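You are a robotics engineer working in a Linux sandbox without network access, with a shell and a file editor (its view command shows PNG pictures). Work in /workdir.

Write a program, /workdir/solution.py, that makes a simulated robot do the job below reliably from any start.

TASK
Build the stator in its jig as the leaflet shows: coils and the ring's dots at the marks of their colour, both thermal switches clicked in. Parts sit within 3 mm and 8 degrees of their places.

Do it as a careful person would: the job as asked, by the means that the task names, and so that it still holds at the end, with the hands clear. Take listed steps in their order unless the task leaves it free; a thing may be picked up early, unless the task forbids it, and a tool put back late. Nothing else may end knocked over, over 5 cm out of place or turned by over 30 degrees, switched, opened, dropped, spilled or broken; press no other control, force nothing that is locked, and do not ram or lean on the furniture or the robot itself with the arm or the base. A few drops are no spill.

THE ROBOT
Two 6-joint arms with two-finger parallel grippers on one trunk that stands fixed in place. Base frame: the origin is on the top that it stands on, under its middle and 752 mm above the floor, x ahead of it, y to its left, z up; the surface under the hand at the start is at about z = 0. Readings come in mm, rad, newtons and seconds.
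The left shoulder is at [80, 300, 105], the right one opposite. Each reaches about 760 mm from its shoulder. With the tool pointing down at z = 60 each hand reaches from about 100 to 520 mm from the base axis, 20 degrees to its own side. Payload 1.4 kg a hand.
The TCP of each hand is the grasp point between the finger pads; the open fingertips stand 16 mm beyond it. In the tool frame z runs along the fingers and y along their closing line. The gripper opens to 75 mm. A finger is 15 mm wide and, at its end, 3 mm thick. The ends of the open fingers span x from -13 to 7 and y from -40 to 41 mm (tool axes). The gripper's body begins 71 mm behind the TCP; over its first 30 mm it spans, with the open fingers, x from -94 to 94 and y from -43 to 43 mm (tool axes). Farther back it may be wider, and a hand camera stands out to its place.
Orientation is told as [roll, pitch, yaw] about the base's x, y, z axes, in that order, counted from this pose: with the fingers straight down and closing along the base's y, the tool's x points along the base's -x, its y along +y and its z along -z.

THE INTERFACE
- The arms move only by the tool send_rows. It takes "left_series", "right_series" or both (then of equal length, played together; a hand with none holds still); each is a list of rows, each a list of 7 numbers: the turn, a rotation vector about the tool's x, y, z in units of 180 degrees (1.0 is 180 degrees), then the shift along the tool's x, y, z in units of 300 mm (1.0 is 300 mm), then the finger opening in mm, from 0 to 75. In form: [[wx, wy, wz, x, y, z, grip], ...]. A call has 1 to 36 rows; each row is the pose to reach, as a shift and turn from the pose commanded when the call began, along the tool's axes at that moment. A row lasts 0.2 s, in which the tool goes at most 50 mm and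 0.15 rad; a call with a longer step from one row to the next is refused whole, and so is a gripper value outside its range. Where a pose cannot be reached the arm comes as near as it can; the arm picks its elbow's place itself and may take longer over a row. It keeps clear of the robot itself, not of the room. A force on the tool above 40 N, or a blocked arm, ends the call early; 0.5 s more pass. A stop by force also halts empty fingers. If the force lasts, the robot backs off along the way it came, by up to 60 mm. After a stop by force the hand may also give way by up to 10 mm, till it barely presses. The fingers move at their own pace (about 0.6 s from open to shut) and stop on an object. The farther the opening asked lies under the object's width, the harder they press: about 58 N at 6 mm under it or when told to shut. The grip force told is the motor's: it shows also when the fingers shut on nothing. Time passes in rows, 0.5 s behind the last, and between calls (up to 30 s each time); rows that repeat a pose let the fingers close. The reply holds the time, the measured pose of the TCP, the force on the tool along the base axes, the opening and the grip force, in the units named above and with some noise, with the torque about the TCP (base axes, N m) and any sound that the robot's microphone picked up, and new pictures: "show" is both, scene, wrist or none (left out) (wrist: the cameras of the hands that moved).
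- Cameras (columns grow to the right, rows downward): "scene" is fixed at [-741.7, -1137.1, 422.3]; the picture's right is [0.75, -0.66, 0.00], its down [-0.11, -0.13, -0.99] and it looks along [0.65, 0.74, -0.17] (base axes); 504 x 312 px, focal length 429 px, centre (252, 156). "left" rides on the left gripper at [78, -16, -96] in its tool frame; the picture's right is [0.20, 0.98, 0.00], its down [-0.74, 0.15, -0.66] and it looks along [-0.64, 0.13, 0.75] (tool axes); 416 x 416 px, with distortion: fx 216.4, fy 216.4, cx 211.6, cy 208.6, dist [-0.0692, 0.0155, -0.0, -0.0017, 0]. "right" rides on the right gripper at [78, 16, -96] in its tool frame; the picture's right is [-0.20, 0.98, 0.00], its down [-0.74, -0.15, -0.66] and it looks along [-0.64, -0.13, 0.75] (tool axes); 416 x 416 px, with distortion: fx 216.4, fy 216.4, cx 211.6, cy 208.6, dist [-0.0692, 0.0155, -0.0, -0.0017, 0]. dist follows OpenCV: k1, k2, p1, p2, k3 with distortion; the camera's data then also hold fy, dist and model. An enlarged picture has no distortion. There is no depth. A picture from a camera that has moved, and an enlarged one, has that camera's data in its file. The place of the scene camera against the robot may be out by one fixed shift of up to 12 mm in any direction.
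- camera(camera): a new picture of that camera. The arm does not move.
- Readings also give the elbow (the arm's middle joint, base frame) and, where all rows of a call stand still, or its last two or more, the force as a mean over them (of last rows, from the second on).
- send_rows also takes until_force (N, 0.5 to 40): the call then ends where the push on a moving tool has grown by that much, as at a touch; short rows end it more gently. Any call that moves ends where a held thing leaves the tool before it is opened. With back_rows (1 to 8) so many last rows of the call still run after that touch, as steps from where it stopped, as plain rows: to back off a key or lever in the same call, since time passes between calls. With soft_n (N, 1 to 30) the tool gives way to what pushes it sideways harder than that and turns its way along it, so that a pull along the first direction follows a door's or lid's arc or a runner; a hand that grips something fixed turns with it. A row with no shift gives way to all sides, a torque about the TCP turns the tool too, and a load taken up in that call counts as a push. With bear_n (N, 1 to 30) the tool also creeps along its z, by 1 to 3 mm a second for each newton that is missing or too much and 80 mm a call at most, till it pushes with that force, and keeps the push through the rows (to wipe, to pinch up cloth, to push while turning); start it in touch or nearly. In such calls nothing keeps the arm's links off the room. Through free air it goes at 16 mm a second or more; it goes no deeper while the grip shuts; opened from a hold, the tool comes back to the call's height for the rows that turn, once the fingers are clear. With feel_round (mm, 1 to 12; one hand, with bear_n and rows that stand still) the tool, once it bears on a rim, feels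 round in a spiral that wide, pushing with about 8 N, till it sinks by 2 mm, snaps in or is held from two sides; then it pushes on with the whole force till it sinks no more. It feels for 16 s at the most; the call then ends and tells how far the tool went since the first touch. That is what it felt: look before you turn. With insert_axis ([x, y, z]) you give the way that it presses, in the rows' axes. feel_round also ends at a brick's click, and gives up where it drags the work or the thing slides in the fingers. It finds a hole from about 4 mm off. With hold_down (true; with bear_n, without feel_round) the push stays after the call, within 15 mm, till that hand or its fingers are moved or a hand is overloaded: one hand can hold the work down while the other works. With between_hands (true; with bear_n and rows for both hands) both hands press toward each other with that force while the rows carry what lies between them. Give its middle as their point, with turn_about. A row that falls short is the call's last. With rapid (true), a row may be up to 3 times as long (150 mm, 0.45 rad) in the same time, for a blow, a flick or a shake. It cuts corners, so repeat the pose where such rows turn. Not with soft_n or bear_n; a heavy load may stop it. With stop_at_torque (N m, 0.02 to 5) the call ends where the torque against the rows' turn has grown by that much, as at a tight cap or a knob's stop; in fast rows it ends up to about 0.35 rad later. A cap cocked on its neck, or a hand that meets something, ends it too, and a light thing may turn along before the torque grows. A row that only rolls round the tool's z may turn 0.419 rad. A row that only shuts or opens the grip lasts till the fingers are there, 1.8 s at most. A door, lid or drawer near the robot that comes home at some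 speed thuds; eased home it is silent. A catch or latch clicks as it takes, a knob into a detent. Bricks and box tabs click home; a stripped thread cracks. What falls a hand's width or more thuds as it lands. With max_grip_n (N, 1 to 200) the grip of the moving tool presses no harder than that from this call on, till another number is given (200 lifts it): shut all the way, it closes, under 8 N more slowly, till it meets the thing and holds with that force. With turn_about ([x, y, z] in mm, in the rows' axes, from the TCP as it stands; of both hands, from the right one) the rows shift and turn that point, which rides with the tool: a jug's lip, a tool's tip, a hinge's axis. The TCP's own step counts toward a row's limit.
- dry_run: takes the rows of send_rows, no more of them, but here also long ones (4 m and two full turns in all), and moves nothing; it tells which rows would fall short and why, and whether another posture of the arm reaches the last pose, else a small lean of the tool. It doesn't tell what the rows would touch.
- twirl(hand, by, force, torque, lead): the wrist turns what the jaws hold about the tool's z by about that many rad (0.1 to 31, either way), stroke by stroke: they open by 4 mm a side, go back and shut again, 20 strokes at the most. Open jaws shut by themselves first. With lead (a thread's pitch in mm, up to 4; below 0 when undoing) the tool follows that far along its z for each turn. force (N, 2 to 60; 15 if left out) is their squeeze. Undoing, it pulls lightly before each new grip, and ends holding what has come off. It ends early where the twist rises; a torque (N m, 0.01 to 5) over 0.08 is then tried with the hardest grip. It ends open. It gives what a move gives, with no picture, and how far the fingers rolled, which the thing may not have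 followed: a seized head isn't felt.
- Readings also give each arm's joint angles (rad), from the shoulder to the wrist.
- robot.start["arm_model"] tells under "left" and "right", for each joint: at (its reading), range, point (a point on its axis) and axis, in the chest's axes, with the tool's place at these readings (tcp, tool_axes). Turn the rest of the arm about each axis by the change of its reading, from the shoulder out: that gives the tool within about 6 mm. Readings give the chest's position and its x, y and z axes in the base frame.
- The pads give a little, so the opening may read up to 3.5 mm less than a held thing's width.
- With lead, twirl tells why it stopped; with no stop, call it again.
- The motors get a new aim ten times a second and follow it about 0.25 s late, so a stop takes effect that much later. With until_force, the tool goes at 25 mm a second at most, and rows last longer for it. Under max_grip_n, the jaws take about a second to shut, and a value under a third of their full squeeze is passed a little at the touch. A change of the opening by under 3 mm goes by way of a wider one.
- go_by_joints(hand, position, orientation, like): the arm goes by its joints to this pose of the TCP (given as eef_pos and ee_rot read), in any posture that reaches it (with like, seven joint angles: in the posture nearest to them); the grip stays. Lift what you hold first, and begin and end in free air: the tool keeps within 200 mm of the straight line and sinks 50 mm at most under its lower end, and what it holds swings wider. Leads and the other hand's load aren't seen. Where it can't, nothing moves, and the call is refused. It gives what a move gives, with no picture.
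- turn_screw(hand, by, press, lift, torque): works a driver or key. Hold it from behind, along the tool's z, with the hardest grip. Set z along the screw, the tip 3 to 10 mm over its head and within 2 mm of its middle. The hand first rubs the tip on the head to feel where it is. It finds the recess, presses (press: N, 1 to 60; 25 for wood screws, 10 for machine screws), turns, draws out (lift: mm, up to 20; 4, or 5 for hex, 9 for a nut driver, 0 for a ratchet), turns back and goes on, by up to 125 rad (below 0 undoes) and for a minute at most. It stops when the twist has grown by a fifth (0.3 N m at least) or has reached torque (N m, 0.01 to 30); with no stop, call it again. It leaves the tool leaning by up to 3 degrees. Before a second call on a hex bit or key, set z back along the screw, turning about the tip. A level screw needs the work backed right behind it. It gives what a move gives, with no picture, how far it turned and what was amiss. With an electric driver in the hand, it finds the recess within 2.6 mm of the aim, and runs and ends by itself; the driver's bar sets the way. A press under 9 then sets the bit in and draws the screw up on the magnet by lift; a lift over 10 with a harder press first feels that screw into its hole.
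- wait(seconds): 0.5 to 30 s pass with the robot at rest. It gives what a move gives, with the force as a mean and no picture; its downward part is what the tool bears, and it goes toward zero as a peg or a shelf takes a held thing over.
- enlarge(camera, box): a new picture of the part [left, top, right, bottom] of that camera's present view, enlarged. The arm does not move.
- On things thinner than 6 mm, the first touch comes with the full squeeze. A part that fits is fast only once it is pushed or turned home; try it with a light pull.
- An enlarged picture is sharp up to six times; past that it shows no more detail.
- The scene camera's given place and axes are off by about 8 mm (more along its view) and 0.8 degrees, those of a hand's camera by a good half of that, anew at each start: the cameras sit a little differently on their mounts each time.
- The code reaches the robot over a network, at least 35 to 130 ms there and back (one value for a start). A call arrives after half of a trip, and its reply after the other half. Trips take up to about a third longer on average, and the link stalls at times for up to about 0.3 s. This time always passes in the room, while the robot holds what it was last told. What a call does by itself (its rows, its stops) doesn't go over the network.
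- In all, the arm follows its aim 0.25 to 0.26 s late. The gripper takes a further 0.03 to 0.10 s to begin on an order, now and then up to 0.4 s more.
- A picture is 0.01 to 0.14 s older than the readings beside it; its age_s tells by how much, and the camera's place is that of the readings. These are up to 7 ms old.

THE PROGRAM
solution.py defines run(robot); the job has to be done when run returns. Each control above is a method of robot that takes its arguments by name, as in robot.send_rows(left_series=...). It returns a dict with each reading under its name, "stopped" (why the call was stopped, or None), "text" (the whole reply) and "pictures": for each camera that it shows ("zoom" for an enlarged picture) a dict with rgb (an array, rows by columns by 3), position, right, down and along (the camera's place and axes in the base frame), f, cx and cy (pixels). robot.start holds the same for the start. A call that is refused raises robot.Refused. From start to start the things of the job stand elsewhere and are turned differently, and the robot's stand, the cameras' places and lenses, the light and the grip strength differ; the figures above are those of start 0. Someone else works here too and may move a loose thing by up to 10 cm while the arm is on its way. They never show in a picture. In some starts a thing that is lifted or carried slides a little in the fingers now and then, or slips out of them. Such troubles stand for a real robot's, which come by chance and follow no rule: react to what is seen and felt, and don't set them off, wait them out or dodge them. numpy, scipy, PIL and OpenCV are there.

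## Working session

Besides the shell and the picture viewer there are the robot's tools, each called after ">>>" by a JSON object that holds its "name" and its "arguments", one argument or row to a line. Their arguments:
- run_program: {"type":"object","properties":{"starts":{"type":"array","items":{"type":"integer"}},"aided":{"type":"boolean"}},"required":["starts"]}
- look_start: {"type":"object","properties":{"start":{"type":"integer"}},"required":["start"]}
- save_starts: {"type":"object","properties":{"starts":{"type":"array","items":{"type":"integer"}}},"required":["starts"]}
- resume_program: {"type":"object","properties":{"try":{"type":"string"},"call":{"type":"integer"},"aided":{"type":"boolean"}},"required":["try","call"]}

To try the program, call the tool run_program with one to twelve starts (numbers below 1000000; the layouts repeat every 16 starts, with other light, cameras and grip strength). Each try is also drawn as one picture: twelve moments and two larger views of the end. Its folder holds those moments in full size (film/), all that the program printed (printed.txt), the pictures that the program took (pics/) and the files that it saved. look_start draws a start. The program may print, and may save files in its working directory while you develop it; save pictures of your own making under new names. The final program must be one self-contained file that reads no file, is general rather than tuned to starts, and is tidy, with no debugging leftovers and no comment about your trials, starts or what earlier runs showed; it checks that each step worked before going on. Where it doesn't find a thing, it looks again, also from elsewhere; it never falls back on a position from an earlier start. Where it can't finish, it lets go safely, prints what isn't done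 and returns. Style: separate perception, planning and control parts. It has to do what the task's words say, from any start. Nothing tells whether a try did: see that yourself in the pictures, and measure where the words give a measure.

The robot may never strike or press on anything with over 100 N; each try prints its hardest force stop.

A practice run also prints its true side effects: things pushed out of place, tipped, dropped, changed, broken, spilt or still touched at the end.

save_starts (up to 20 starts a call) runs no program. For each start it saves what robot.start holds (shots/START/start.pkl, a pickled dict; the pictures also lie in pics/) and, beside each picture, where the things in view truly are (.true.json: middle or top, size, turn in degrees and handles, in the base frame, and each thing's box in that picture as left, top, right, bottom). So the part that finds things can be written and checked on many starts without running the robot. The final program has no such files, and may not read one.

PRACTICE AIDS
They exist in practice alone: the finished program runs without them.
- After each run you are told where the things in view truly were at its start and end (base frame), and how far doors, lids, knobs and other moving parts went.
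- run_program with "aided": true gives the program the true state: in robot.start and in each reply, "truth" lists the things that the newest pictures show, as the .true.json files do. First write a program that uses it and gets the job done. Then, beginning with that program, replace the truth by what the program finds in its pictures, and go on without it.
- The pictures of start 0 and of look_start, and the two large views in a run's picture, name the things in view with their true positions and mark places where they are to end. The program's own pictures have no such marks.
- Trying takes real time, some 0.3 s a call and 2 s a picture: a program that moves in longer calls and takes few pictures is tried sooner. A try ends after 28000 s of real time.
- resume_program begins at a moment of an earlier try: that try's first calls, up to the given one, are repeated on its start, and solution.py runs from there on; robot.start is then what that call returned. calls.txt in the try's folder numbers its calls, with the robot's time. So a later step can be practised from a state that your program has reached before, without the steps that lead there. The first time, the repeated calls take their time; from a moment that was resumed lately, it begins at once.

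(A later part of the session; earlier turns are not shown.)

```bash
cd /workdir && sed -n 300,528p src/d_perception.py
```

```text
    evidence = paint_evidence(tint(picture.sample(pixels[None, shown])[0]), paints[shown], behind[shown])
    ideal = paint_evidence(tint(ALBEDO[paints[shown]]), paints[shown], behind[shown])
    return evidence.sum() / max(ideal.sum(), 0.2 * shown.sum()), shown.sum() / np.sum(owners >= 0)


ON_THE_LEVEL, ANYHOW = certainty(10, 10, .4, .0015, .0015, .3), certainty(10, 10, 10, .25, .25, .25)


def settle(pictures, bodies, pose, others, prior, spans=(3, 2, 1.2, 0.8, 0.6), least_shown=0.5):
    """Refines the pose of some bodies; returns it and how sure it is (0 to 1), by their edges and their colours."""
    origin = shift(*apply(pose, bodies[0][0].centre))
    movers = [(body, inverse(origin) @ pose @ own) for body, own in bodies]
    motion, _, share = fit_edges([(picture, origin, movers, picture.hand + others) for picture in pictures], prior, spans)
    pose = origin @ motion @ inverse(origin) @ pose
    placed = [(body, pose @ own) for body, own in bodies]
    agreement, shown = np.array([colour_agreement(picture, placed, picture.hand + others) for picture in pictures]).T
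    if bodies[0][0] is WEDGE:  # in the shade it looks like the bench, but its edges are crisp
        share, agreement = share ** 2, agreement + 0.4
    return pose, share * np.clip(agreement @ shown / (shown.sum() + 1e-6) / 0.55, 0, 1) * min(1, shown.max() / least_shown)


def locate(picture, bodies, poses, point, span, others, least_shown=0.5):
    """The pose, among some on the bench, in which bodies show near a point, and how sure that is."""
    poses = best_distinct(match_poses(picture, bodies, poses, point, span, picture.hand + others), 4)
    return max((settle([picture], bodies, pose, others, ON_THE_LEVEL, least_shown=least_shown) for pose in poses), key=lambda entry: entry[1])


def locate_anyhow(pictures, body, resting_poses, most_tilt, point, span, others):
    """The pose of a body that may lie or lean in any way near a point, from two pictures, and how sure that is."""
    def tumbled(picture):
        turns = Rotation.random(1200, random_state=0).as_matrix()
        poses = [frame(rotation, point - rotation @ body.centre) for rotation in turns if rotation[2, 2] >= np.cos(most_tilt)]
        for spread, count in ((9 * DEG, 12), (4 * DEG, 8)):
            poses = best_distinct(match_poses(picture, bodies, poses, point, span, picture.hand + others), count, 2 * spread)
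            poses += [pose @ turn(unit(error), np.linalg.norm(error), body.centre) for pose in poses for error in errors * spread]
        return poses

    def refined(pose, first, second):
        pose, sureness = settle([first], bodies, pose, others, ANYHOW)
        if sureness < 0.25:
            return pose, 0.0
        origin = shift(*apply(pose, body.centre))
        depths = np.c_[np.outer(np.arange(-25, 25, 0.7), unit(origin[:3, 3] - first.eye)), np.zeros((72, 3))]
        view = second, origin, [(body, inverse(origin) @ pose)], second.hand + others
        motion = search_edges(view, depths, certainty(8, 8, 8, .03, .03, .03))[0]
        pose, sureness = settle(pictures, bodies, origin @ motion @ inverse(origin) @ pose, others, ANYHOW, (2, 1.2, 0.8, 0.6))
        is_borne = -2.2 < gap([(body, pose)], others, lowest([(body, pose)]) + 1) < 4
        return pose, sureness * (is_borne and apart(apply(pose, body.centre), point) < 1.5 * span)

    bodies, errors = [(body, np.eye(4))], np.random.default_rng(0).normal(size=(20, 3))
    pose, sureness = None, 0.0
    for poses_for in (lambda picture: resting_poses, tumbled):
        for first, second in itertools.permutations(pictures):
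            matches = match_poses(first, bodies, poses_for(first), point, span, first.hand + others)
            results = [refined(start, first, second) for start in best_distinct(matches, 5)]
            pose, sureness = max([(pose, sureness)] + results, key=lambda entry: entry[1])
        if sureness > 0.7:
            break
    if sureness:
        down = max((-rest[2, :3] for rest in resting_poses), key=lambda down: -pose[2, :3] @ down)
        if -pose[2, :3] @ down > np.cos(5 * DEG):
            level = pose @ shift(*body.centre) @ frame(tipped(down, -pose[2, :3])) @ shift(*-body.centre)
            pose, sureness = max((pose, sureness - 0.06), settle(pictures, bodies, level, others, ON_THE_LEVEL), key=lambda entry: entry[1])
    return pose, sureness


def by_its_nose(pictures, pose):
    """Of the two poses in which a fallen wedge covers the same place, that in which its cut corners show darker than the square ones."""
    def brightness(pose):
        corners = (box(-11.6, 11.6, 0, 0, 0.6, 0.6) + 2.3 * Y * np.sign(apply(inverse(pose), picture.eye)[1]) for picture in pictures)
        return sum(picture.sample(picture.project(apply(pose, spots))[None]).sum() for picture, spots in zip(pictures, corners))

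    return pose if pose[2, 2] > 0.9 else min(pose, pose @ turn(Y, np.pi, WEDGE.centre), key=brightness)


def locate_over_seat(pictures, body, seat, most_lift, others):
    """The pose of a body that may sit in a seat or stand straight above it, and how sure that is."""
    lifts, results = twist_grid(0, 0, np.arange(-1, most_lift, 0.5), 0, 0, 0), []
    for picture in pictures:
        motion = search_edges((picture, seat, [(body, np.eye(4))], picture.hand + others), lifts, certainty(1, 1, 3, .01, .01, .02))[0]
        results.append(settle(pictures, [(body, np.eye(4))], seat @ motion, others, certainty(1, 1, 2, .01, .01, .02), (1, 0.6), 0.12))
    return max(results, key=lambda entry: entry[1])


# ---- The jig, the hand and the leaflet ----

def mark_hexagons(picture):
    """Poses and mark colours of what looks like the jig's ring of six marks, the fullest first."""
    masks = colour_masks(picture.rgb)
    spots = [(k, pixel, point) for k, colour in enumerate(COLOURS)
             for pixel, point in blobs(picture, masks[colour], PLATE_TOP, 50, 290)]
    marks = prism(circle(MARK_RADIUS, 6), 0, 0)[:6]
    found = {}
    for (first, _, a), (second, _, b) in itertools.permutations(spots, 2):
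        if first == second or abs(apart(a, b) / MARK_RADIUS - 1) > 0.25:
            continue
        centre = a + spin(Z, 60 * DEG) @ (b - a)
        colours = [(first + k * (second - first)) % 3 for k in range(6)]
        pairs = [(k, n) for k in range(6) for n, (colour, _, point) in enumerate(spots)
                 if colour == colours[k] and apart(point, centre + turned(a - centre, 60 * k)) < 16]
        if len({k for k, _ in pairs}) == len(pairs) >= 4:
            pose = shift(*centre) @ turn(Z, np.arctan2(*(a - centre)[1::-1]))
            found[frozenset(n for _, n in pairs)] = pairs, pose, tuple(COLOURS[colour] for colour in colours)
    for pairs, pose, colours in sorted(found.values(), key=lambda entry: -len(entry[0]))[:4]:
        local, pixels = marks[[k for k, _ in pairs]], np.array([spots[n][1] for _, n in pairs])
        for _ in range(5):
            now = picture.project(apply(pose, local))
            slope = np.stack([(picture.project(apply(pose @ from_twist(1e-3 * axis), local)) - now).ravel() / 1e-3
                              for axis in np.eye(6)], 1)
            step = np.linalg.solve(slope.T @ slope + certainty(30, 30, 10, .05, .05, .3), slope.T @ (pixels - now).ravel())
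            pose = pose @ from_twist(step)
        if pose[2, 2] > np.cos(15 * DEG) and abs(pose[2, 3] - PLATE_TOP) < 45:
            yield pose, colours


def find_jig(picture, expected=None):
    """(sureness, pose, mark colours, information) of the empty jig in a picture, or None.

    expected: its pose and mark colours as far as they are known.
    """
    results = []
    for pose, colours in mark_hexagons(picture):
        for k in range(6):
            marks, start = colours[k:] + colours[:k], pose @ turn(Z, 60 * k * DEG)
            if marks[0] == 'red' and (expected is None or marks == expected[1] and angle_between(start, expected[0]) < 30 * DEG):
                view = picture, start, [(jig_body(marks), np.eye(4))], picture.hand
                motion, information, share = fit_edges([view], certainty(10, 10, 10, .1, .1, .1), (3, 1.5, 0.7, 0.5))
                agreement, _ = colour_agreement(picture, [(jig_body(marks), start @ motion)], picture.hand)
                if share > 0.6:
                    results.append((share * agreement, start @ motion, marks, information))
    return max(results, key=lambda entry: entry[0], default=None)


def fit_mount(pictures, mount):
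    """The camera's pose in the frame of the fingers, from pictures of them."""
    views = [(picture, picture.pose @ inverse(mount), hand_scene(np.eye(4), picture.opening), []) for picture in pictures]
    motion, _, _ = fit_edges(views, certainty(5, 5, 5, .006, .006, .006), (10, 8, 6, 4, 3, 2, 1.2, 0.8, 0.8))
    return inverse(motion) @ mount


def find_leaflet(pictures):
    """The leaflet as a tent on the line where white meets the bench: (body, pose), or None."""
    feet = []
    for picture in pictures:
        masks = colour_masks(picture.rgb)
        white = cv2.morphologyEx(np.uint8(masks['white']), cv2.MORPH_OPEN, np.ones((5, 5)))
        rim = cv2.dilate(white, np.ones((3, 3))) > white
        rows, columns = np.nonzero(rim & (cv2.dilate(np.uint8(masks['bench']), np.ones((5, 5))) > 0))
        if len(rows):
            points = picture.on_level(np.c_[columns, rows], 0)
            nearer = picture.project(points - 12 * unit((points - picture.eye) * (1, 1, 0)))
            nearer = np.clip(nearer, 0, picture.size - 1).astype(int)
            points = points[masks['bench'][nearer[:, 1], nearer[:, 0]], :2]
            feet.append(np.unique((points / 3).round(), axis=0) * 3)
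    feet = np.vstack(feet + [np.zeros((0, 2))])
    feet = feet[(np.hypot(*feet.T) > 330) & (np.hypot(*feet.T) < 850)]
    best = 40, None, None
    for angle in np.arange(-90, 90, 1.5) * DEG:
        out = feet @ (np.cos(angle), np.sin(angle))
        counts = np.convolve(np.histogram(out, np.arange(340, 760, 4))[0], np.ones(3), 'same')
        if counts.max() > best[0]:
            best = counts.max(), angle, 342 + 4 * counts.argmax()
    if best[1] is None:
        return None
    pose = turn(Z, best[1]) @ shift(best[2])
    local = apply(inverse(pose), np.c_[feet, np.zeros(len(feet))])
    low, high = np.percentile(local[abs(local[:, 0]) < 6, 1], (1, 99))
    tent = [(x, y, z) for x, z in ((0, 0), (96, 268), (193, 0)) for y in (min(low, high - 425), max(high, low + 425))]
    return Body([(np.array(tent), 'white', 0)]), pose


# ---- Loose things ----

def dark_outlines(picture, hand):
    """Places where the yoke or the wedge rack may stand: ('yoke' or 'rack', point, heading)."""
    steps = np.arange(-520, 521, 5.0)
    grid = picture.eye * (1, 1, 0) + np.stack([*np.meshgrid(steps, steps), np.full((len(steps),) * 2, 15)], -1)
    pixels, rays = picture.project(grid), unit(grid - picture.eye)
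    seen = picture.inside(pixels) & (rays[..., 2] < -0.42)
    seen[seen] = cast(hand, picture.eye, rays[seen])[3] < 0
    masks = colour_masks(picture.sample(pixels))
    x, y = np.meshgrid(steps[72:-72], steps[72:-72])

    def share(mask, region, unseen):
        return cv2.filter2D(np.float32(np.where(seen, mask, unseen)), -1, np.float32(region / region.sum()),
                            borderType=cv2.BORDER_CONSTANT)

    radius = np.hypot(x, y)
    merits = [('yoke', 0.0, share(masks['dark'], abs(radius - 47) < 7, 0.4) - share(masks['dark'], abs(radius - 80) < 12, 0.2)
               - 0.3 * share(masks['dark'], radius < 18, 0.5))]
    for angle in np.arange(0, 180, 7.5) * DEG:
        across, along = abs(x * np.cos(angle) + y * np.sin(angle)), abs(y * np.cos(angle) - x * np.sin(angle))
        bar = (across < 18) & (along < 120)
        merits.append(('rack', angle, share(masks['dark'] | masks['white'], bar, 0.4)
                       - share(masks['dark'], (across < 60) & (along < 150) & ((across > 30) | (along > 130)), 0.2)
                       - np.maximum(share(masks['white'], bar, 0) - 0.35, 0) * 2))
    for kind in ('yoke', 'rack'):
        _, angle, merit = max((entry for entry in merits if entry[0] == kind), key=lambda entry: entry[2].max())
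        if merit.max() > 0.5:
            yield kind, grid[np.unravel_index(merit.argmax(), merit.shape)], angle


def colour_patches(picture, known, kinds):
    """Places where the colour of some kinds of part shows and the known things do not explain it: (kind, point, no heading)."""
    masks = colour_masks(picture.rgb)
    masks['green'] = cv2.morphologyEx(np.uint8(masks['green']), cv2.MORPH_CLOSE, np.ones((3, 3))) > 0
    coarse = np.stack(np.meshgrid(*(np.arange(0.5, size, 2) for size in picture.size)), -1)
    paints = np.uint8(cast(known, picture.eye, picture.rays(coarse))[1].reshape(coarse.shape[:2]))
    paints = cv2.resize(paints, tuple(picture.size), interpolation=cv2.INTER_NEAREST)
    masks['pale'] &= cv2.blur(np.float32(masks['bench'] | (paints > 0)), (41, 41)) > 0.4  # the floor is pale too
    signs = [('ring', 'green', ['green'], 14, 500, 6000), ('switch', 'orange', ['orange', 'copper', 'red', 'yellow', 'brass'], 12, 35, 450),
             ('wedge', 'pale', ['white', 'steel', 'finger'], 12, 60, 2200),
             ('yoke', 'dark', ['plate', 'iron', 'steel', 'finger', 'black', 'white'], 24, 50, 9000)]
    signs, found = signs + [(colour, colour, [colour], 30, 90, 2000) for colour in COLOURS], []
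    for kind, mask, alike, *bounds in (sign for sign in signs if sign[0] in kinds):
        explained = cv2.dilate(np.uint8(np.isin(paints, [PAINT_NAMES.index(name) for name in alike])), np.ones((5, 5)))
        found += [(kind, point, None) for _, point in blobs(picture, masks[mask] & (explained == 0), *bounds, known)]
    return found


def is_vacant(picture, point, radius, others):
    """Whether nothing but bench shows round a point."""
    spots = point * (1, 1, 0) + np.vstack([prism(circle(share * radius, 24), 0, 0)[:24] for share in (0.2, 0.4, 0.6, 0.8, 1)])
    pixels = picture.project(spots)
    shown = picture.inside(pixels) & (cast(others, picture.eye, unit(spots - picture.eye))[3] < 0)
    strange = (abs(tint(picture.sample(pixels[None])[0]) - tint(ALBEDO[0])) > (0.12, 0.12, 0.75)).any(1)
    return np.sum(strange & shown) <= 8 + 0.1 * shown.sum()
```

```bash
cd /workdir && sed -n 1,270p src/e_planning.py
```

```text
# ======================================================================================
# Planning
# ======================================================================================

WANTED = {'yoke': 1, 'red': 2, 'yellow': 2, 'blue': 2, 'wedge': 6, 'ring': 1, 'switch': 2}  # in the leaflet's order
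JOINT_MARGIN = 0.035
LEAST_ELBOW = 0.55  # leaves some millimetres of reach for corrections
PARKING_RADIUS = 185
WORK_RADIUS = 610  # round the jig; nothing is looked for farther out
REGRIP_COST = 2.0
PAD = np.array([1.0, 0.0, FINGERTIP - 6])  # the point between the pads that a grip is built round


class Grip:
    """A pose of the tool in a part's frame, the part's width there, and how little it is liked."""

    def __init__(self, tool, width, cost, is_sideways):
        self.tool, self.width, self.cost, self.is_sideways = tool, width, cost, is_sideways


def top_grips(point, directions, width, cost=0.0):
    """Grips on a standing part; a direction (degrees) runs across the line along which the fingers close."""
    return [Grip(shift(*point) @ turn(Z, direction * DEG) @ turn(Y, -pitch * DEG) @ frame(DOWN) @ shift(*-PAD), width, cost, False)
            for direction in directions for pitch in (0, 10, -10, 20, -20, 30, -30, 40, -40, 50, 60)]


def side_grips(point, direction, width, depth, pitches, cost=0.5):
    """Grips on a lying part, with the fingertips reaching so deep past its axis; pitches count from that axis."""
    grips = []
    for half, sign, pitch in itertools.product((0, 180), (1, -1), np.array(pitches) * DEG):
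        back = 6 * np.sin(pitch) + 5.7 * abs(np.cos(pitch)) - depth
        pose = shift(*point) @ turn(Z, (direction + half) * DEG) @ shift(-sign * back) @ turn(Y, -sign * pitch)
        grips.append(Grip(pose @ frame(DOWN) @ shift(*-PAD), width, cost, True))
    return grips


class Sort:
    """How one sort of part is handled.

    symmetry: in how many turns about its axis it looks the same.
    weight, push: in N; push is what seats it.
    rim: how far above its seat it meets the rim of its hole.
    toe, slack, lean: the point that goes in first, how far aside it is set down, and the tilt (degrees) that lowers it.
    snug: the force (N) with which it is then drawn into the corner at its toe.
    rests: for each side that it can rest on, that side's direction and the cost of setting it down so.
    """

    def __init__(self, body, symmetry, weight, push, rim, grips, rests=(((0, 0, -1), 0),),
                 toe=(0, 0, 0), slack=(0, 0), lean=(0, 0), snug=0):
        self.body, self.symmetry, self.weight, self.push, self.rim, self.snug = body, symmetry, weight, push, rim, snug
        self.toe, self.slack, self.lean = np.array(toe, float), np.array(slack, float), np.array(lean) * DEG
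        self.all_grips, self.rests = grips, []
        for down, cost in rests:
            pose = frame(tipped(down, -Z)) @ shift(*-body.centre)
            self.rests.append((shift(z=-lowest([(body, pose)])) @ pose, cost))

    def grips(self):
        return [grip for grip in self.all_grips if gap(hand_bulk(grip.tool, grip.width + 1.5), [(self.body, np.eye(4))], 1) > -1]

    def resting_poses(self, index, step):
        """Poses on the bench at the origin, on one of its sides, in turns that lie a step (degrees) apart."""
        period = 360 if index else 360 / self.symmetry
        return [turn(Z, angle * DEG) @ self.rests[index][0] for angle in np.arange(0, period, step)]

    def entry(self, side):
        """The toe on one side (1 or -1), and the pose from the seat in which the part is set on the rim."""
        toe = self.toe * (1, side, 1)
        return toe, shift(*self.slack * (1, side), self.rim) @ turn(X, -side * self.lean[1], toe) @ turn(Y, self.lean[0], toe)


RIGHTING, LEVEL = (45, 50, 55, 60, 65, 70), (80, 90, 105, 120)  # pitches that can stand a part up, and others
SORTS = {
    'yoke': Sort(YOKE, 6, weight=6.5, push=4, rim=11, toe=(40, 0, 0), slack=(-4, 0), lean=(2.5, 0), snug=6,
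                 grips=[grip for k in range(6) for side in (1, -1)
                        for grip in top_grips(turned(np.array([45.5, 8 * side, 20]), 60 * k), [60 * k - 90 * side], 11)]),
    'coil': Sort(COILS['red'], 1, weight=1.0, push=5, rim=28, toe=(17.4, 6.2, 9.4), slack=(-1.7, -0.8), lean=(0, 2),
                 grips=top_grips((0, 0, 56), (0, 180), 12) + top_grips((0, 0, 56), (90, 270), 18, 1)
                 + side_grips((0, 0, 55.5), 0, 12, 6, RIGHTING + LEVEL) + side_grips((0, 0, 55.5), 90, 18, 2, RIGHTING + LEVEL)
                 + side_grips((4.2, 0, 25), 90, 26.4, 2, (60, 70) + LEVEL),
                 rests=(((0, 0, -1), 0), ((-1, 0, 0), 0), ((-.48, .877, 0), 0), ((-.48, -.877, 0), 0), ((1, 0, 0), 1))),
    'wedge': Sort(WEDGE, 2, weight=0.1, push=5, rim=58,
                  grips=[grip for x in (-8.5, 8.5) for grip in top_grips((x, 0, 55.5), (0, 180), 4.6)]
                  + side_grips((0, 0, 50), 90, 24.2, 6, (58, 62) + RIGHTING)
                  + side_grips((0, 0, 54), 90, 24.2, 1.7, RIGHTING + LEVEL, 2) + side_grips((0, 0, 29), 90, 24.2, 1.7, (70, 90, 110), 2)
                  + side_grips((0, 0, 52), 0, 4.6, 0, RIGHTING + LEVEL),
                  rests=(((0, 0, -1), 8), ((0, 1, 0), 0), ((1, 0, 0), 2))),
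    'ring': Sort(ring_body(COLOURS * 2), 2, weight=0.6, push=5, rim=6,
                 grips=[grip for y in (-28, 28) for directions, width in (((0, 180), 14.8), ((90, 270), 22.8))
                        for grip in top_grips((0, y, 23.5), directions, width)]),
    'switch': Sort(SWITCH, 2, weight=0.1, push=20, rim=8, toe=(7.9, 3.95, 0), slack=(-2, -1.8), lean=(5, 7),
                   grips=top_grips((0, 0, 21), (0, 180), 7.9) + top_grips((0, 0, 21), (90, 270), 15.8, 3)
                   + [grip for direction, width, depth in ((90, 15.8, 3.2), (0, 7.9, 4))
                      for z, pitches in ((19, RIGHTING + LEVEL), (4.5, (125, 130, 135)))
                      for grip in side_grips((0, 0, z), direction, width, depth, pitches)],
                   rests=(((0, 0, -1), 0), ((0, 1, 0), 0), ((1, 0, 0), 0), ((0, 0, 1), np.inf)))}


def sort_of(kind):
    return SORTS['coil' if kind in COLOURS else kind]


class Part:
    """A loose thing, or one that is seated in the jig."""

    def __init__(self, kind, body, pose):
        self.kind, self.sort, self.body, self.pose = kind, sort_of(kind), body, pose
        self.seated = self.confirmed = self.clicked = False
        self.tolls = {}  # added costs of the ways of holding it that have failed
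        self.information = None  # how well the views of the present approach fix its pose

    @property
    def centre(self):
        return apply(self.pose, self.body.centre)

    @property
    def rests_level(self):
        return max(self.pose[2, :3] @ rest[2, :3] for rest, _ in self.sort.rests) > np.cos(2 * DEG)

    @property
    def twins(self):
        """Its pose, never below the bench; for the yoke also the like pose that brings another of its sides to the toe."""
        pose = shift(z=max(0, -lowest([(self.body, self.pose)]))) @ self.pose
        return [pose] + [pose @ turn(Z, 60 * DEG)] * (self.kind == 'yoke')


class Load:
    """A part in the fingers; slip is how it has moved from the planned grip, as a motion about the pads."""

    def __init__(self, part, grip, slip):
        self.part, self.grip, self.slip = part, grip, slip

    @property
    def pose(self):
        return shift(*PAD) @ self.slip @ shift(*-PAD) @ inverse(self.grip.tool)


class Bench:
    """What is known to stand on the bench."""

    def __init__(self):
        self.jig = self.marks = self.rack = self.leaflet = None
        self.parts = []
        self.losses = []  # (kind, point) of the parts that have gone astray
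        self.clutter = []  # (body, pose) of things that are no parts

    def fixed(self):
        jig = None if self.jig is None else (jig_body(self.marks), self.jig)
        return [entry for entry in (jig, self.rack) if entry] + self.clutter

    def low_things(self, *without):
        return self.fixed() + [(part.body, part.pose) for part in self.parts if part not in without]

    def parking(self, side):
        """The bearing at which an idle arm waits: ahead, and turned away from the jig."""
        toward = -90 * DEG if self.jig is None else SIDES[side] * bearing_to(side, self.jig[:3, 3])
        return SIDES[side] * np.clip(toward + 65 * DEG, 12 * DEG, 45 * DEG)

    def tall_things(self, side):
        """What an arm has to pass round: the mast, the other arm and the leaflet."""
        other = 'left' if side == 'right' else 'right'
        parked = shift(*shoulder(other)[:2]) @ turn(Z, self.parking(other))
        return [(MAST, np.eye(4)), (PARKED_ARM, parked)] + [self.leaflet] * bool(self.leaflet)

    def ceiling(self, *without):
        """The height above which hand and load pass over all but the tall things."""
        return max([66.0] + [highest([entry]) for entry in self.low_things(*without)]) + 12

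    def is_over_jig(self, point):
        return apart(point, self.jig[:3, 3]) < 110

    def is_in_bounds(self, hand):
        """Whether a hand stays over the work area, and high up at its border, where other things stand."""
        if self.jig is None:
            return True
        out = np.hypot(*apply(inverse(self.jig), np.vstack([apply(pose, body.corners) for body, pose in hand]))[:, :2].T).max()
        return out < WORK_RADIUS + (40 if lowest(hand) > 112 else -120)

    def strike_off(self, part):
        """Forgets a part that is no longer where it was believed to be."""
        self.parts.remove(part)
        self.losses.append((part.kind, part.centre))

    def missing(self):
        return {kind for kind, count in WANTED.items() if sum(part.kind == kind for part in self.parts) < count}

    def loose(self, kind):
        return [part for part in self.parts if part.kind == kind and not part.seated]

    def seated(self, kind):
        return [part for part in self.parts if part.kind == kind and part.seated]

    def guide(self, kind):
        """The seated part that gives a kind of part its place."""
        return None if kind == 'yoke' else next(iter(self.seated('ring' if kind == 'switch' else 'yoke')), None)

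    def seats(self, kind):
        """The free places of a kind of part, with the turns in which it fits."""
        if kind == 'yoke':
            return [self.jig @ shift(z=9) @ turn(Z, 120 * k * DEG) for k in range(3)]  # the toe between two blocks
        if self.guide(kind) is None:
            return []
        guide, halves = self.guide(kind).pose, (np.eye(4), turn(Z, np.pi))
        foot = guide @ shift(z=-9) @ turn(Z, -round(heading(inverse(self.jig) @ guide) / (60 * DEG)) * 60 * DEG)
        slots = [foot @ turn(Z, 60 * k * DEG) for k in range(6)]
        if kind in COLOURS:
            seats = [slot @ shift(28) for slot, colour in zip(slots, self.marks) if colour == kind]
        elif kind == 'wedge':
            seats = [slot @ turn(Z, 30 * DEG) @ shift(31.5) @ half for slot in slots for half in halves]
        elif kind == 'ring':
            seats = [foot @ shift(z=52) @ half for half in halves]
        else:
            seats = [guide @ end @ shift(0, 28, 16) @ half for end in halves for half in halves]
        return [seat for seat in seats if all(apart(seat[:3, 3], part.pose[:3, 3]) > 10 for part in self.seated(kind))]


# ---- Postures and routes ----

def reach(model, tool, lean=0.0, about=np.zeros(3), margin=JOINT_MARGIN):
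    """Joints for a tool pose, leaning outward about a point of the tool if need be; None if there are none."""
    across = np.cross(unit((tool[:3, 3] - shoulder(model.side)) * (1, 1, 0)), Z)
    for angle in np.arange(0, lean + 1e-6, 2 * DEG):
        joints = model.joints(turn(across, angle, apply(tool, about)) @ tool)
        if room(joints) > margin:
            return joints
    return None


def drawn_back(tool, distance):
    """The tool moved as nearly upward as it can go with a part between its open fingers."""
    return shift(*distance * unit(Z - tool[2, 1] * tool[:3, 1])) @ tool


def bearing_to(side, point):
    return np.arctan2(*(point - shoulder(side))[1::-1])


def looking_at(model, point, distance, bearing, slope, roll=0.0, rise=0.36):
    """The tool pose whose camera sees a point in the clear upper part of its picture."""
    rotation = spin(Z, bearing) @ spin(Y, -slope) @ spin(Z, roll) @ DOWN
    camera = frame(rotation) @ model.mount
    return frame(rotation, point - apply(camera, distance * unit(np.array([0, -rise, 1]))))


def is_roomy(model, bench, joints, margin=8.0):
    """Whether the open hand stands above the low things and clear of the tall ones and of the robot."""
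    if room(joints) < JOINT_MARGIN or self_gap(joints, 75) < 12:
        return False
    hand = hand_bulk(model.tool(joints), 75)
    return (lowest(hand) > bench.ceiling() + margin - 12 and bench.is_in_bounds(hand)
            and gap(hand, bench.tall_things(model.side), margin + 10) >= margin + 10)


def overlook(model, bearing, radius, roll=0.0):
    """Joints from which the camera looks over the bench."""
    position = shoulder(model.side) * (1, 1, 0) + spin(Z, bearing) @ (radius, 0, 150)
    return reach(model, frame(spin(Z, bearing + roll) @ DOWN, position), 30 * DEG)


def viewpoints(model, bench, point, distance, offsets=(0, 0.8, -0.8, 1.6, -1.6)):
    """Joints from which the camera sees a point from above, each from another side."""
    for offset in offsets:
        for rise, slope, share in itertools.product((0.36, 0.7, 0.1), (0, 0.2, 0.4, 0.6, 0.8), (1, 0.8, 1.25)):
            tool = looking_at(model, point, share * distance, bearing_to(model.side, point) + offset, slope, rise=rise)
            joints = model.joints(tool)
            if is_roomy(model, bench, joints):
                yield joints
                break
```

```bash
cd /workdir && sed -n 270,508p src/e_planning.py; cat src/f_control.py
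```

```text
def calibration_poses(model, bench, count):
    """Joints with the jig in view that tell the most about the arm's errors, in a short round."""
    random, centre, options = np.random.default_rng(0), bench.jig[:3, 3], []
    for _ in range(1500):
        tool = looking_at(model, centre, random.uniform(200, 380), bearing_to(model.side, centre) + random.uniform(-1.5, 1.5),
                          random.uniform(-0.2, 0.6), random.uniform(-1.6, 1.6))
        joints = model.joints(shift(*random.uniform(-20, 20, 2)) @ tool)
        if len(options) < 120 and room(joints) > 0.08 and is_roomy(model, bench, joints, 35):
            eye = unit(model.camera(joints)[:3, 3] - centre)
            if eye[2] > 0.6:
                slope = model.sensitivity(joints, 0.0, centre) * model.SPREAD
                options.append((joints, slope / np.array([.3, .3, .3, .0015, .0015, .0015])[:, None]))
    information, chosen = np.eye(len(model.SPREAD)), []
    while options and len(chosen) < count:
        gains = [np.linalg.slogdet(information + slope.T @ slope)[1] for _, slope in options]
        joints, slope = options.pop(int(np.argmax(gains)))
        information += slope.T @ slope
        chosen.append(joints)
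    return chosen[:1] + sorted(chosen[1:], key=lambda joints: joints[5])


def route(model, bench, start, goal, opening, load=None):
    """Joint waypoints from start to goal that pass over the low things and round the tall ones, or None."""
    def bulk(joints):
        tool = model.tool(joints)
        return hand_bulk(tool, opening) + ([(load.part.body, tool @ load.pose)] if load else [])

    def raised(joints, extra=0.0):
        steps = [joints]
        for _ in range(12):
            missing = ceiling + extra - lowest(bulk(steps[-1]))
            if missing < 1:
                break
            tool = shift(z=min(missing + 1, 25)) @ model.tool(steps[-1])
            inward = unit((shoulder(model.side) - tool[:3, 3]) * (1, 1, 0))
            pivot, least = load.pose[:3, 3] if load else PAD, min(8, self_gap(steps[-1], opening))
            options = (reach(model, shift(*pull * inward) @ tool, 20 * DEG, pivot) for pull in (0, 4, -4, 10, -10, 20, -20))
            steps.append(next((joints for joints in options if joints is not None and self_gap(joints, opening) >= least), steps[-1]))
        return steps

    @functools.cache
    def is_free(first, second):
        a, b = nodes[first], nodes[second]
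        for joints in np.linspace(a, b, int(abs(b - a).max() / 0.06) + 3)[1:-1]:
            scene = bulk(joints)
            spare = 12 * min(1, abs(joints - a).max() / 0.3, abs(joints - b).max() / 0.3)  # the ends may lie nearer
            if lowest(scene) < floor or self_gap(joints, opening) < spare + nearest or gap(scene, tall, 13) < spare:
                return False
        return True

    ceiling, tall = bench.ceiling(load and load.part), bench.tall_things(model.side)
    up, down = raised(start), raised(goal)[::-1]
    nodes = [up[-1], down[0]]
    floor = min(ceiling - 6, *(lowest(bulk(joints)) - 3 for joints in nodes))
    nearest = min(0, *(self_gap(joints, opening) - 2 for joints in nodes))
    if is_free(0, 1):
        return up[1:] + down
    bearings = -SIDES[model.side] * np.linspace(start[0], goal[0], 3)
    bearings = [*bearings, bearings.min() - 0.4, bearings.max() + 0.4]
    rolls = {round(SIDES[model.side] * joints[5], 2) for joints in (start, goal, 0 * goal)}
    detours = [overlook(model, *station) for station in itertools.product(bearings, (150, 200, 290, 380), rolls)]
    detours = [joints for joints in detours if joints is not None and bench.is_in_bounds(hand_bulk(model.tool(joints), opening))]
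    nodes += [raised(joints, 25)[-1] for joints in nodes + detours if self_gap(joints, opening) > nearest]
    lengths = np.array([[0.3 + np.linalg.norm(a - b) for a in nodes] for b in nodes])
    while True:
        distances, previous = dijkstra(lengths, indices=1, return_predecessors=True)
        if np.isinf(distances[0]):
            return None
        path = [0]
        while path[-1] != 1:
            path.append(previous[path[-1]])
        blocked = next((edge for edge in itertools.pairwise(path) if not is_free(*sorted(edge))), None)
        if blocked is None:
            return up[1:] + [nodes[index] for index in path[1:-1]] + down
        lengths[blocked] = lengths[blocked[::-1]] = np.inf


# ---- Choosing grips and carries ----

def posture_cost(model, tool, opening, lean=10 * DEG):
    """Cost of bringing the tool to a pose, by its tilt, its view, and how near the arm comes to its limits.

    lean: how far the tool may lean on its way there.
    """
    tilt = np.arccos(np.clip(-tool[2, 2], -1, 1)) / DEG
    if tilt > 72 or apart(tool[:3, 3], shoulder(model.side)) > 760 or lowest(hand_bulk(tool, opening)) < 0:
        return np.inf
    cost = tilt / 40 + (tilt / 42) ** 2 + 2 * max(0, (tool @ model.mount)[2, 2] + 0.45)
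    for pose, allowed in ((tool, 0), (drawn_back(tool, 30), lean)):
        joints = reach(model, pose, allowed, PAD)
        if joints is None or joints[2] < LEAST_ELBOW or (spare := self_gap(joints, opening)) < 2:
            return np.inf
        cost += 0.05 / room(joints) + (7 / spare) ** 2
    return cost


def clearance_cost(bench, side, others, tool, opening):
    """Cost of the open hand's nearness to other things; only the fingertips may come right down to the bench."""
    hand = hand_bulk(tool, opening)
    least = min(gap(hand, others, 6), gap(hand, bench.tall_things(side), 12) - 6, lowest(hand[2:]) - 1)
    if abs(tool[2, 1]) > 0.15:
        least = gap(hand_bulk(drawn_back(tool, 25), opening), others, least)
    return np.inf if least < 0.5 else 3 / least - 0.5


def widest_opening(bench, part, tool, width):
    """How far the fingers can open round a part without coming near another thing."""
    others = bench.low_things(part)
    hands = ((spare, hand_scene(tool, width + spare)) for spare in (20, 16, 12, 9, 7))
    return width + next((spare for spare, hand in hands if gap(hand, others, 2) >= 2 and lowest(hand) > -1), 5)


class Stand:
    """A pose that a part is taken from or brought to, with the cost of each way (arm and grip) of holding it there."""

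    def __init__(self, models, bench, part, pose, others, toll=0.0, is_seat=False):
        self.bench, self.part, self.pose, self.others, self.is_seat = bench, part, pose, others, is_seat
        self.spare = 4 if is_seat else 10
        self.ways = list(itertools.product(models, part.sort.grips))
        self.costs = np.array([posture_cost(models[side], pose @ grip.tool, grip.width + self.spare, 0 if is_seat else 10 * DEG)
                               + (grip.cost + toll) / 2 + 5 * (is_seat and grip.is_sideways) for side, grip in self.ways])
        self.lifts = {}  # for the ways whose clearance has been reckoned: how far above this pose the part is let go

    def reckon_clearance(self, way):
        side, grip = self.ways[way]
        lifts = [lift for lift in (0, 10, 20, 30) if lift == 0 or self.is_seat and grip.is_sideways and lift < self.part.sort.rim - 15]
        cost, self.lifts[way] = min((lift / 10 + clearance_cost(self.bench, side, self.others, shift(z=lift) @ self.pose @ grip.tool,
                                                                grip.width + self.spare), lift) for lift in lifts)
        self.costs[way] += cost


class Move:
    """One carry, to a seat or to a place on the bench; its cost covers all carries up to the seat."""

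    def __init__(self, cost, start, way, goal):
        self.cost, self.part, self.start, self.goal = cost, start.part, start.pose, goal.pose
        self.way, (self.side, self.grip) = way, start.ways[way]
        self.is_final, self.lift = goal.is_seat, goal.lifts[way]


def cheapest_move(starts, seats, stops=()):
    """The first carry of the cheapest chain from one of some starts, by way of stops on the bench, to a seat; or None."""
    goals = [*seats, *stops]
    while True:
        table = np.array([goal.costs for goal in goals])
        onward = np.r_[np.zeros(len(seats)), np.full(len(stops), np.inf)]
        for _ in range(3 if stops else 0):
            onward[len(seats):] = (table + (table + onward[:, None]).min(0)).min(1)[len(seats):] + REGRIP_COST
        by_way = (table + onward[:, None]).min(0)
        stand = min(starts, key=lambda start: (start.costs + by_way).min())
        cost, carries = (stand.costs + by_way).min(), []
        if np.isinf(cost):
            return None
        while not stand.is_seat:
            way = (stand.costs + by_way).argmin()
            carries.append((stand, way, goals[(table[:, way] + onward).argmin()]))
            stand = carries[-1][2]
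        unsure = [(stand, way) for start, way, goal in carries for stand in (start, goal) if way not in stand.lifts]
        if not unsure:
            return Move(cost, *carries[0])
        unsure[0][0].reckon_clearance(unsure[0][1])


def free_places(bench, part):
    """Places on the bench where a part can be set down, well apart, those near the jig first."""
    clearing = Body([(prism(circle(part.body.radius + 22, 12), 0, 60), 'bench', 0)])
    others = bench.low_things() + bench.tall_things('left') + bench.tall_things('right')
    grid = itertools.product(np.arange(140, 560, 20), np.arange(-440, 441, 20))
    chosen = []
    for place in sorted(grid, key=lambda place: apart(place, bench.jig[:3, 3])):
        if all(apart(place, other) > 90 for other in chosen) and gap([(clearing, shift(*place))], others, 1) >= 1:
            chosen.append(place)
            yield shift(*place)


def next_move(models, bench, kind):
    """The next carry for a kind of part: into a seat if that can be done well, else by way of the bench."""
    parts = [part for part in bench.loose(kind) if bench.is_over_jig(part.centre)] or bench.loose(kind)
    starts = [Stand(models, bench, part, pose, bench.low_things(part)) for part in parts for pose in part.twins]
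    for start in starts:
        for way, toll in start.part.tolls.items():
            start.costs[way] += toll
    seats = [Stand(models, bench, parts[0], pose, bench.low_things(*parts), is_seat=True) for pose in bench.seats(kind)]
    if len(starts) == len(seats) == 2:  # the first of a pair should leave the second a seat that it can take
        plans = [[cheapest_move([start], [seat]) for start, seat in zip(starts, order)] for order in (seats, seats[::-1])]
        moves = min(plans, key=lambda plan: sum(move.cost if move else 20 for move in plan))
        move = min(filter(None, moves), key=lambda move: move.cost, default=None)
    else:
        move = cheapest_move(starts, seats)
    if move and move.cost < 7:
        return move
    sort, stops, places = parts[0].sort, [], list(itertools.islice(free_places(bench, parts[0]), 10))
    rounds = [(place, [0]) for place in places] + [(place, range(1, len(sort.rests))) for place in places]
    for count, (place, sides) in enumerate(rounds):
        stops += [Stand(models, bench, parts[0], place @ pose, bench.low_things(), sort.rests[index][1])
                  for index in sides if sort.rests[index][1] < np.inf for pose in sort.resting_poses(index, 45)]
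        move = cheapest_move(starts, seats, stops)
        if move and move.cost < 7 + count:
            break
    return move


def parking_pose(model, bench, load):
    """Where and how a part in the fingers can be set on the bench, or None."""
    sort, opening = load.part.sort, load.grip.width + 10
    for place in itertools.islice(free_places(bench, load.part), 20):
        options = []
        for index, (_, toll) in enumerate(sort.rests):
            for angle in np.arange(0, 360, 30) * DEG:
                goal = place @ turn(Z, angle) @ sort.rests[index][0]
                options.append((toll + 3 * bool(index), goal))
        hanging = turn(Z, bearing_to(model.side, place[:3, 3])) @ frame(DOWN) @ load.pose  # to be laid down anyhow
        options.append((15, place @ shift(z=-lowest([(load.part.body, hanging)] + hand_scene(frame(DOWN), 0))) @ hanging))
        options = [(toll + posture_cost(model, goal @ inverse(load.pose), opening), goal) for toll, goal in options]
        for cost, goal in sorted(options, key=lambda option: option[0]):
            if cost < np.inf and clearance_cost(bench, model.side, bench.low_things(load.part), goal @ inverse(load.pose), opening) < 2:
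                return goal
    return None


def eased(goal, load):
    """A pose on the bench, tipped a little if the hand would else meet the bench before the part does."""
    hinge, options = (goal @ inverse(load.pose))[:3, 1], []
    for angle in np.array([0, 3, -3, 6, -6, 9, -9, 12, -12]) * DEG:
        pose = turn(hinge, angle, apply(goal, load.part.body.centre)) @ goal
        pose = shift(z=-lowest([(load.part.body, pose)])) @ pose
        options.append((min(4, lowest(hand_bulk(pose @ inverse(load.pose), load.grip.width + 10)[2:])), pose))
    return max(options, key=lambda option: option[0])[1]


def pressing_way(models, bench, part):
    """The arm and the grip in whose pose a seated part is best pressed down."""
    stand = Stand(models, bench, part, part.pose, bench.low_things(part), is_seat=True)
    while (way := stand.costs.argmin()) not in stand.lifts:
        stand.reckon_clearance(way)
    return stand.ways[way]


# ======================================================================================
# Control
# ======================================================================================

FRICTION = np.array([0.3, 0.5, 0.45, 0.4, 0.4, 0.35]) * DEG  # how far a moving joint trails its command
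STIFFNESS = np.array([80, 80, 80, 10, 10, 10])  # N m per rad
SHAKE = np.array([0.4, 0.65, -0.65, 0.45, 0.5, -0.48]) * DEG


class Failure(Exception):
    """A step did not work."""


class Arm:
    """One arm, led by joint angles. Rows count from the last command, so that command is kept track of."""

    def __init__(self, robot, side):
        self.robot, self.side, self.reply = robot, side, robot.start
        self.opening, self.balance = 75.0, np.ones(3)
        self.load = self.pressed = None  # what it holds, and the part that it last gripped or pressed on
        self.trim, self.arrivals = np.array([0, 0, -0.2, 0, 0, 0]) * DEG, 3  # what the joints fall short by, on average
        self.lens = robot.start['pictures'][side]
        self.model = ArmModel(side, inverse(self._tool_reading()) @ camera_reading(self.lens))
        self.command = self.joints
        self.anchor()

    def _tool_reading(self):
        rotation = Rotation.from_euler('xyz', self.reply[self.side + '_ee_rot']).as_matrix()
        return frame(rotation @ DOWN, self.reply[self.side + '_eef_pos'])

    def _joints_at(self, tool):
        joints = backward(self.side, tool)
        return np.delete(self.reply[self.side + '_joint angles'], 2) if joints is None else joints

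    @property
    def joints(self):
        return self._joints_at(self._tool_reading())

    @property
    def tool(self):
        return self.model.tool(self.joints, self.command - self.holding(self.joints))

    @property
    def width(self):
        return self.reply[self.side + '_width']

    @property
    def is_empty(self):
        return self.width < 1.5

    def pushing(self, joints, point, force):
        """How far the commands must lead the joints for a force (N, base axes) at a point of the tool."""
        tool, points, axes = chain(self.side, joints)
        return np.cross(axes, apply(tool, point) - points) @ force / 1000 / STIFFNESS

    def holding(self, joints, share=1.0):
        """The command that holds the arm, and a share of its load's weight, at some joint angles."""
        if not self.load:
            return joints + self.trim
        part = self.load.part
        return joints + self.trim + self.pushing(joints, apply(self.load.pose, part.body.centre), share * part.sort.weight * Z)

    def anchor(self):
        """Commands the pose that the arm stands in, so that the command is known again."""
        self.command = np.clip(self.holding(self.joints), JOINT_LOW + 0.01, JOINT_HIGH - 0.01)
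        tool = forward(self.side, self.command)
        with contextlib.suppress(self.robot.Refused):
            self.reply = self.robot.go_by_joints(
                hand=self.side, position=tool[:3, 3].tolist(), like=np.insert(self.command, 2, 0).tolist(),
                orientation=Rotation.from_matrix(tool[:3, :3] @ DOWN).as_euler('xyz').tolist())

    def play(self, commands, opening=None):
        """Sends one row for each joint command; steps that are too long for a row are split."""
        self.opening = self.opening if opening is None else float(np.clip(opening, 0, 75))
        path, last = [], self.command
        for goal in np.clip(commands, JOINT_LOW + 0.004, JOINT_HIGH - 0.004):
            for count in itertools.count(1):
                steps = np.linspace(last, goal, count + 1)
                tools = [forward(self.side, joints) for joints in steps]
                if all(np.linalg.norm(a[:3, 3] - b[:3, 3]) < 42 and angle_between(a, b) < 0.135 for a, b in zip(tools, tools[1:])):
                    break
            path += zip(steps[1:], tools[1:])
            last = goal
        for first in range(0, len(path), 36):
            origin = inverse(forward(self.side, self.command))
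            twists = [to_twist(origin @ tool) for _, tool in path[first:first + 36]]
            rows = [[*(twist[3:] / np.pi).tolist(), *(twist[:3] / 300).tolist(), self.opening] for twist in twists]
            try:
                self.reply = self.robot.send_rows(**{self.side + '_series': rows})
            except self.robot.Refused as refusal:
                raise Failure(refusal) from None
            self.command = path[first + len(rows) - 1][0]
            if self.pressed and 'snap' in str(self.reply.get('heard')):
                self.pressed.clicked = True
            trouble = self.reply['stopped'] or ('out of reach' in self.reply['text'] and 'the arm fell short')
            if trouble:
                self.anchor()
                raise Failure(trouble)
            if self.load and self.is_empty:
                raise Failure('it has left the fingers')

    def shaken(self, joints, strength=2.0, count=10):
        """Commands that swing round a goal and die away: friction then holds the joints close to it."""
        sizes = np.linspace(strength, 0.45, count) * (-1) ** np.arange(count)
        return [self.holding(joints) + SHAKE * size for size in np.repeat(sizes, 2)] + [self.holding(joints)]

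    def go(self, waypoints, opening=None, shake=0.0):
        """Passes through joint waypoints and ends near the last one, the nearer the more it shakes there."""
        steps = np.diff([self.joints] + list(waypoints), axis=0)
        commands = [self.holding(joints) + FRICTION * np.tanh(step / (0.2 * DEG)) for joints, step in zip(waypoints, steps)]
        self.play(commands + (self.shaken(waypoints[-1], shake) if shake else commands[-1:]), opening)
        if shake and not (self.load and self.load.part.sort.weight > 2):
            self.arrivals += 1
            self.trim += np.clip(waypoints[-1] - self.joints, -0.5 * DEG, 0.5 * DEG) / min(self.arrivals, 10)
        if shake >= 1.5: ARRIVALS.append((self.side, waypoints[-1], self.joints, shake, bool(self.load)))  #dbg

    def joints_for(self, tool, about=PAD):
        """Joints for a tool pose; near the wrist's limit the tool leans about one of its points."""
        joints = reach(self.model, tool, 20 * DEG, about, 0.015)
        joints = self.model.joints(tool) if joints is None else joints
        if room(joints) < -0.06:
            raise Failure('out of reach')
        return joints

    def slide(self, start, goal, pace, about=PAD):
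        """Moves the tool along a line, by so many mm a swing, with a dither that takes the friction out."""
        count = int(np.ceil(np.linalg.norm(goal[:3, 3] - start[:3, 3]) / pace / 2)) * 2 + 2
        twist, commands = to_twist(inverse(start) @ goal), []
        for k in range(1, count + 1):
            joints = self.joints_for(start @ from_twist(twist * k / count), about)
            commands += [self.holding(joints) + SHAKE * 1.1 * (-1) ** (k + 1)] * 2
        self.play(commands + self.shaken(joints, 1.2, 6))

    def bear(self, joints, point, forces, dither=0.0):
        """Stays sprung to some joint angles and adds a force at a point of the tool, one for each row."""
        self.play([self.holding(joints) + self.pushing(joints, point, force) + SHAKE * dither * (-1) ** (k // 2) * (k < len(forces) - 1)
                   for k, force in enumerate(forces)])

    def draw_back(self, distance):
        """Takes the open fingers off a part, with care over the first stretch."""
        start = self.tool
        self.slide(start, drawn_back(start, 12), 4)
        self.go([self.joints_for(drawn_back(start, step)) for step in np.linspace(18, distance, 3)])

    def set_fingers(self, opening):
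        self.play([self.command] * 5, opening)

    def look(self, point=None, size=None):
        """A picture of the whole view, or an enlarged one of a patch of that size (mm) round a point."""
        if point is None:
            return self._picture(self.robot.camera(camera=self.side)['pictures'][self.side])
        lens = Picture(self.lens, self.tool @ self.model.mount, 1)
        half = np.clip(size / 2 * lens.scale(point), 35, lens.size.min() / 2)
        middle = np.clip(lens.project(point), half, lens.size - half)
        box_ = [int(edge) for edge in np.r_[middle - half, middle + half]]
        return self._picture(self.robot.enlarge(camera=self.side, box=box_)['pictures']['zoom'])

    def _picture(self, data):
        picture = Picture(data, np.eye(4), self.balance)
        picture.data, picture.opening = data, self.width
        picture.joints = self._joints_at(camera_reading(data) @ inverse(self.model.nominal_mount))
        picture.lead = self.command - self.holding(picture.joints)
        return self.pose_picture(picture)

    def pose_picture(self, picture):
        """Gives one of this arm's pictures the poses of the camera and the hand, by the present model."""
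        picture.pose = self.model.camera(picture.joints, picture.lead)
        picture.eye, picture.tool = picture.pose[:3, 3], picture.pose @ inverse(self.model.mount)
        picture.hand = hand_scene(picture.tool, picture.opening)
        return picture
```

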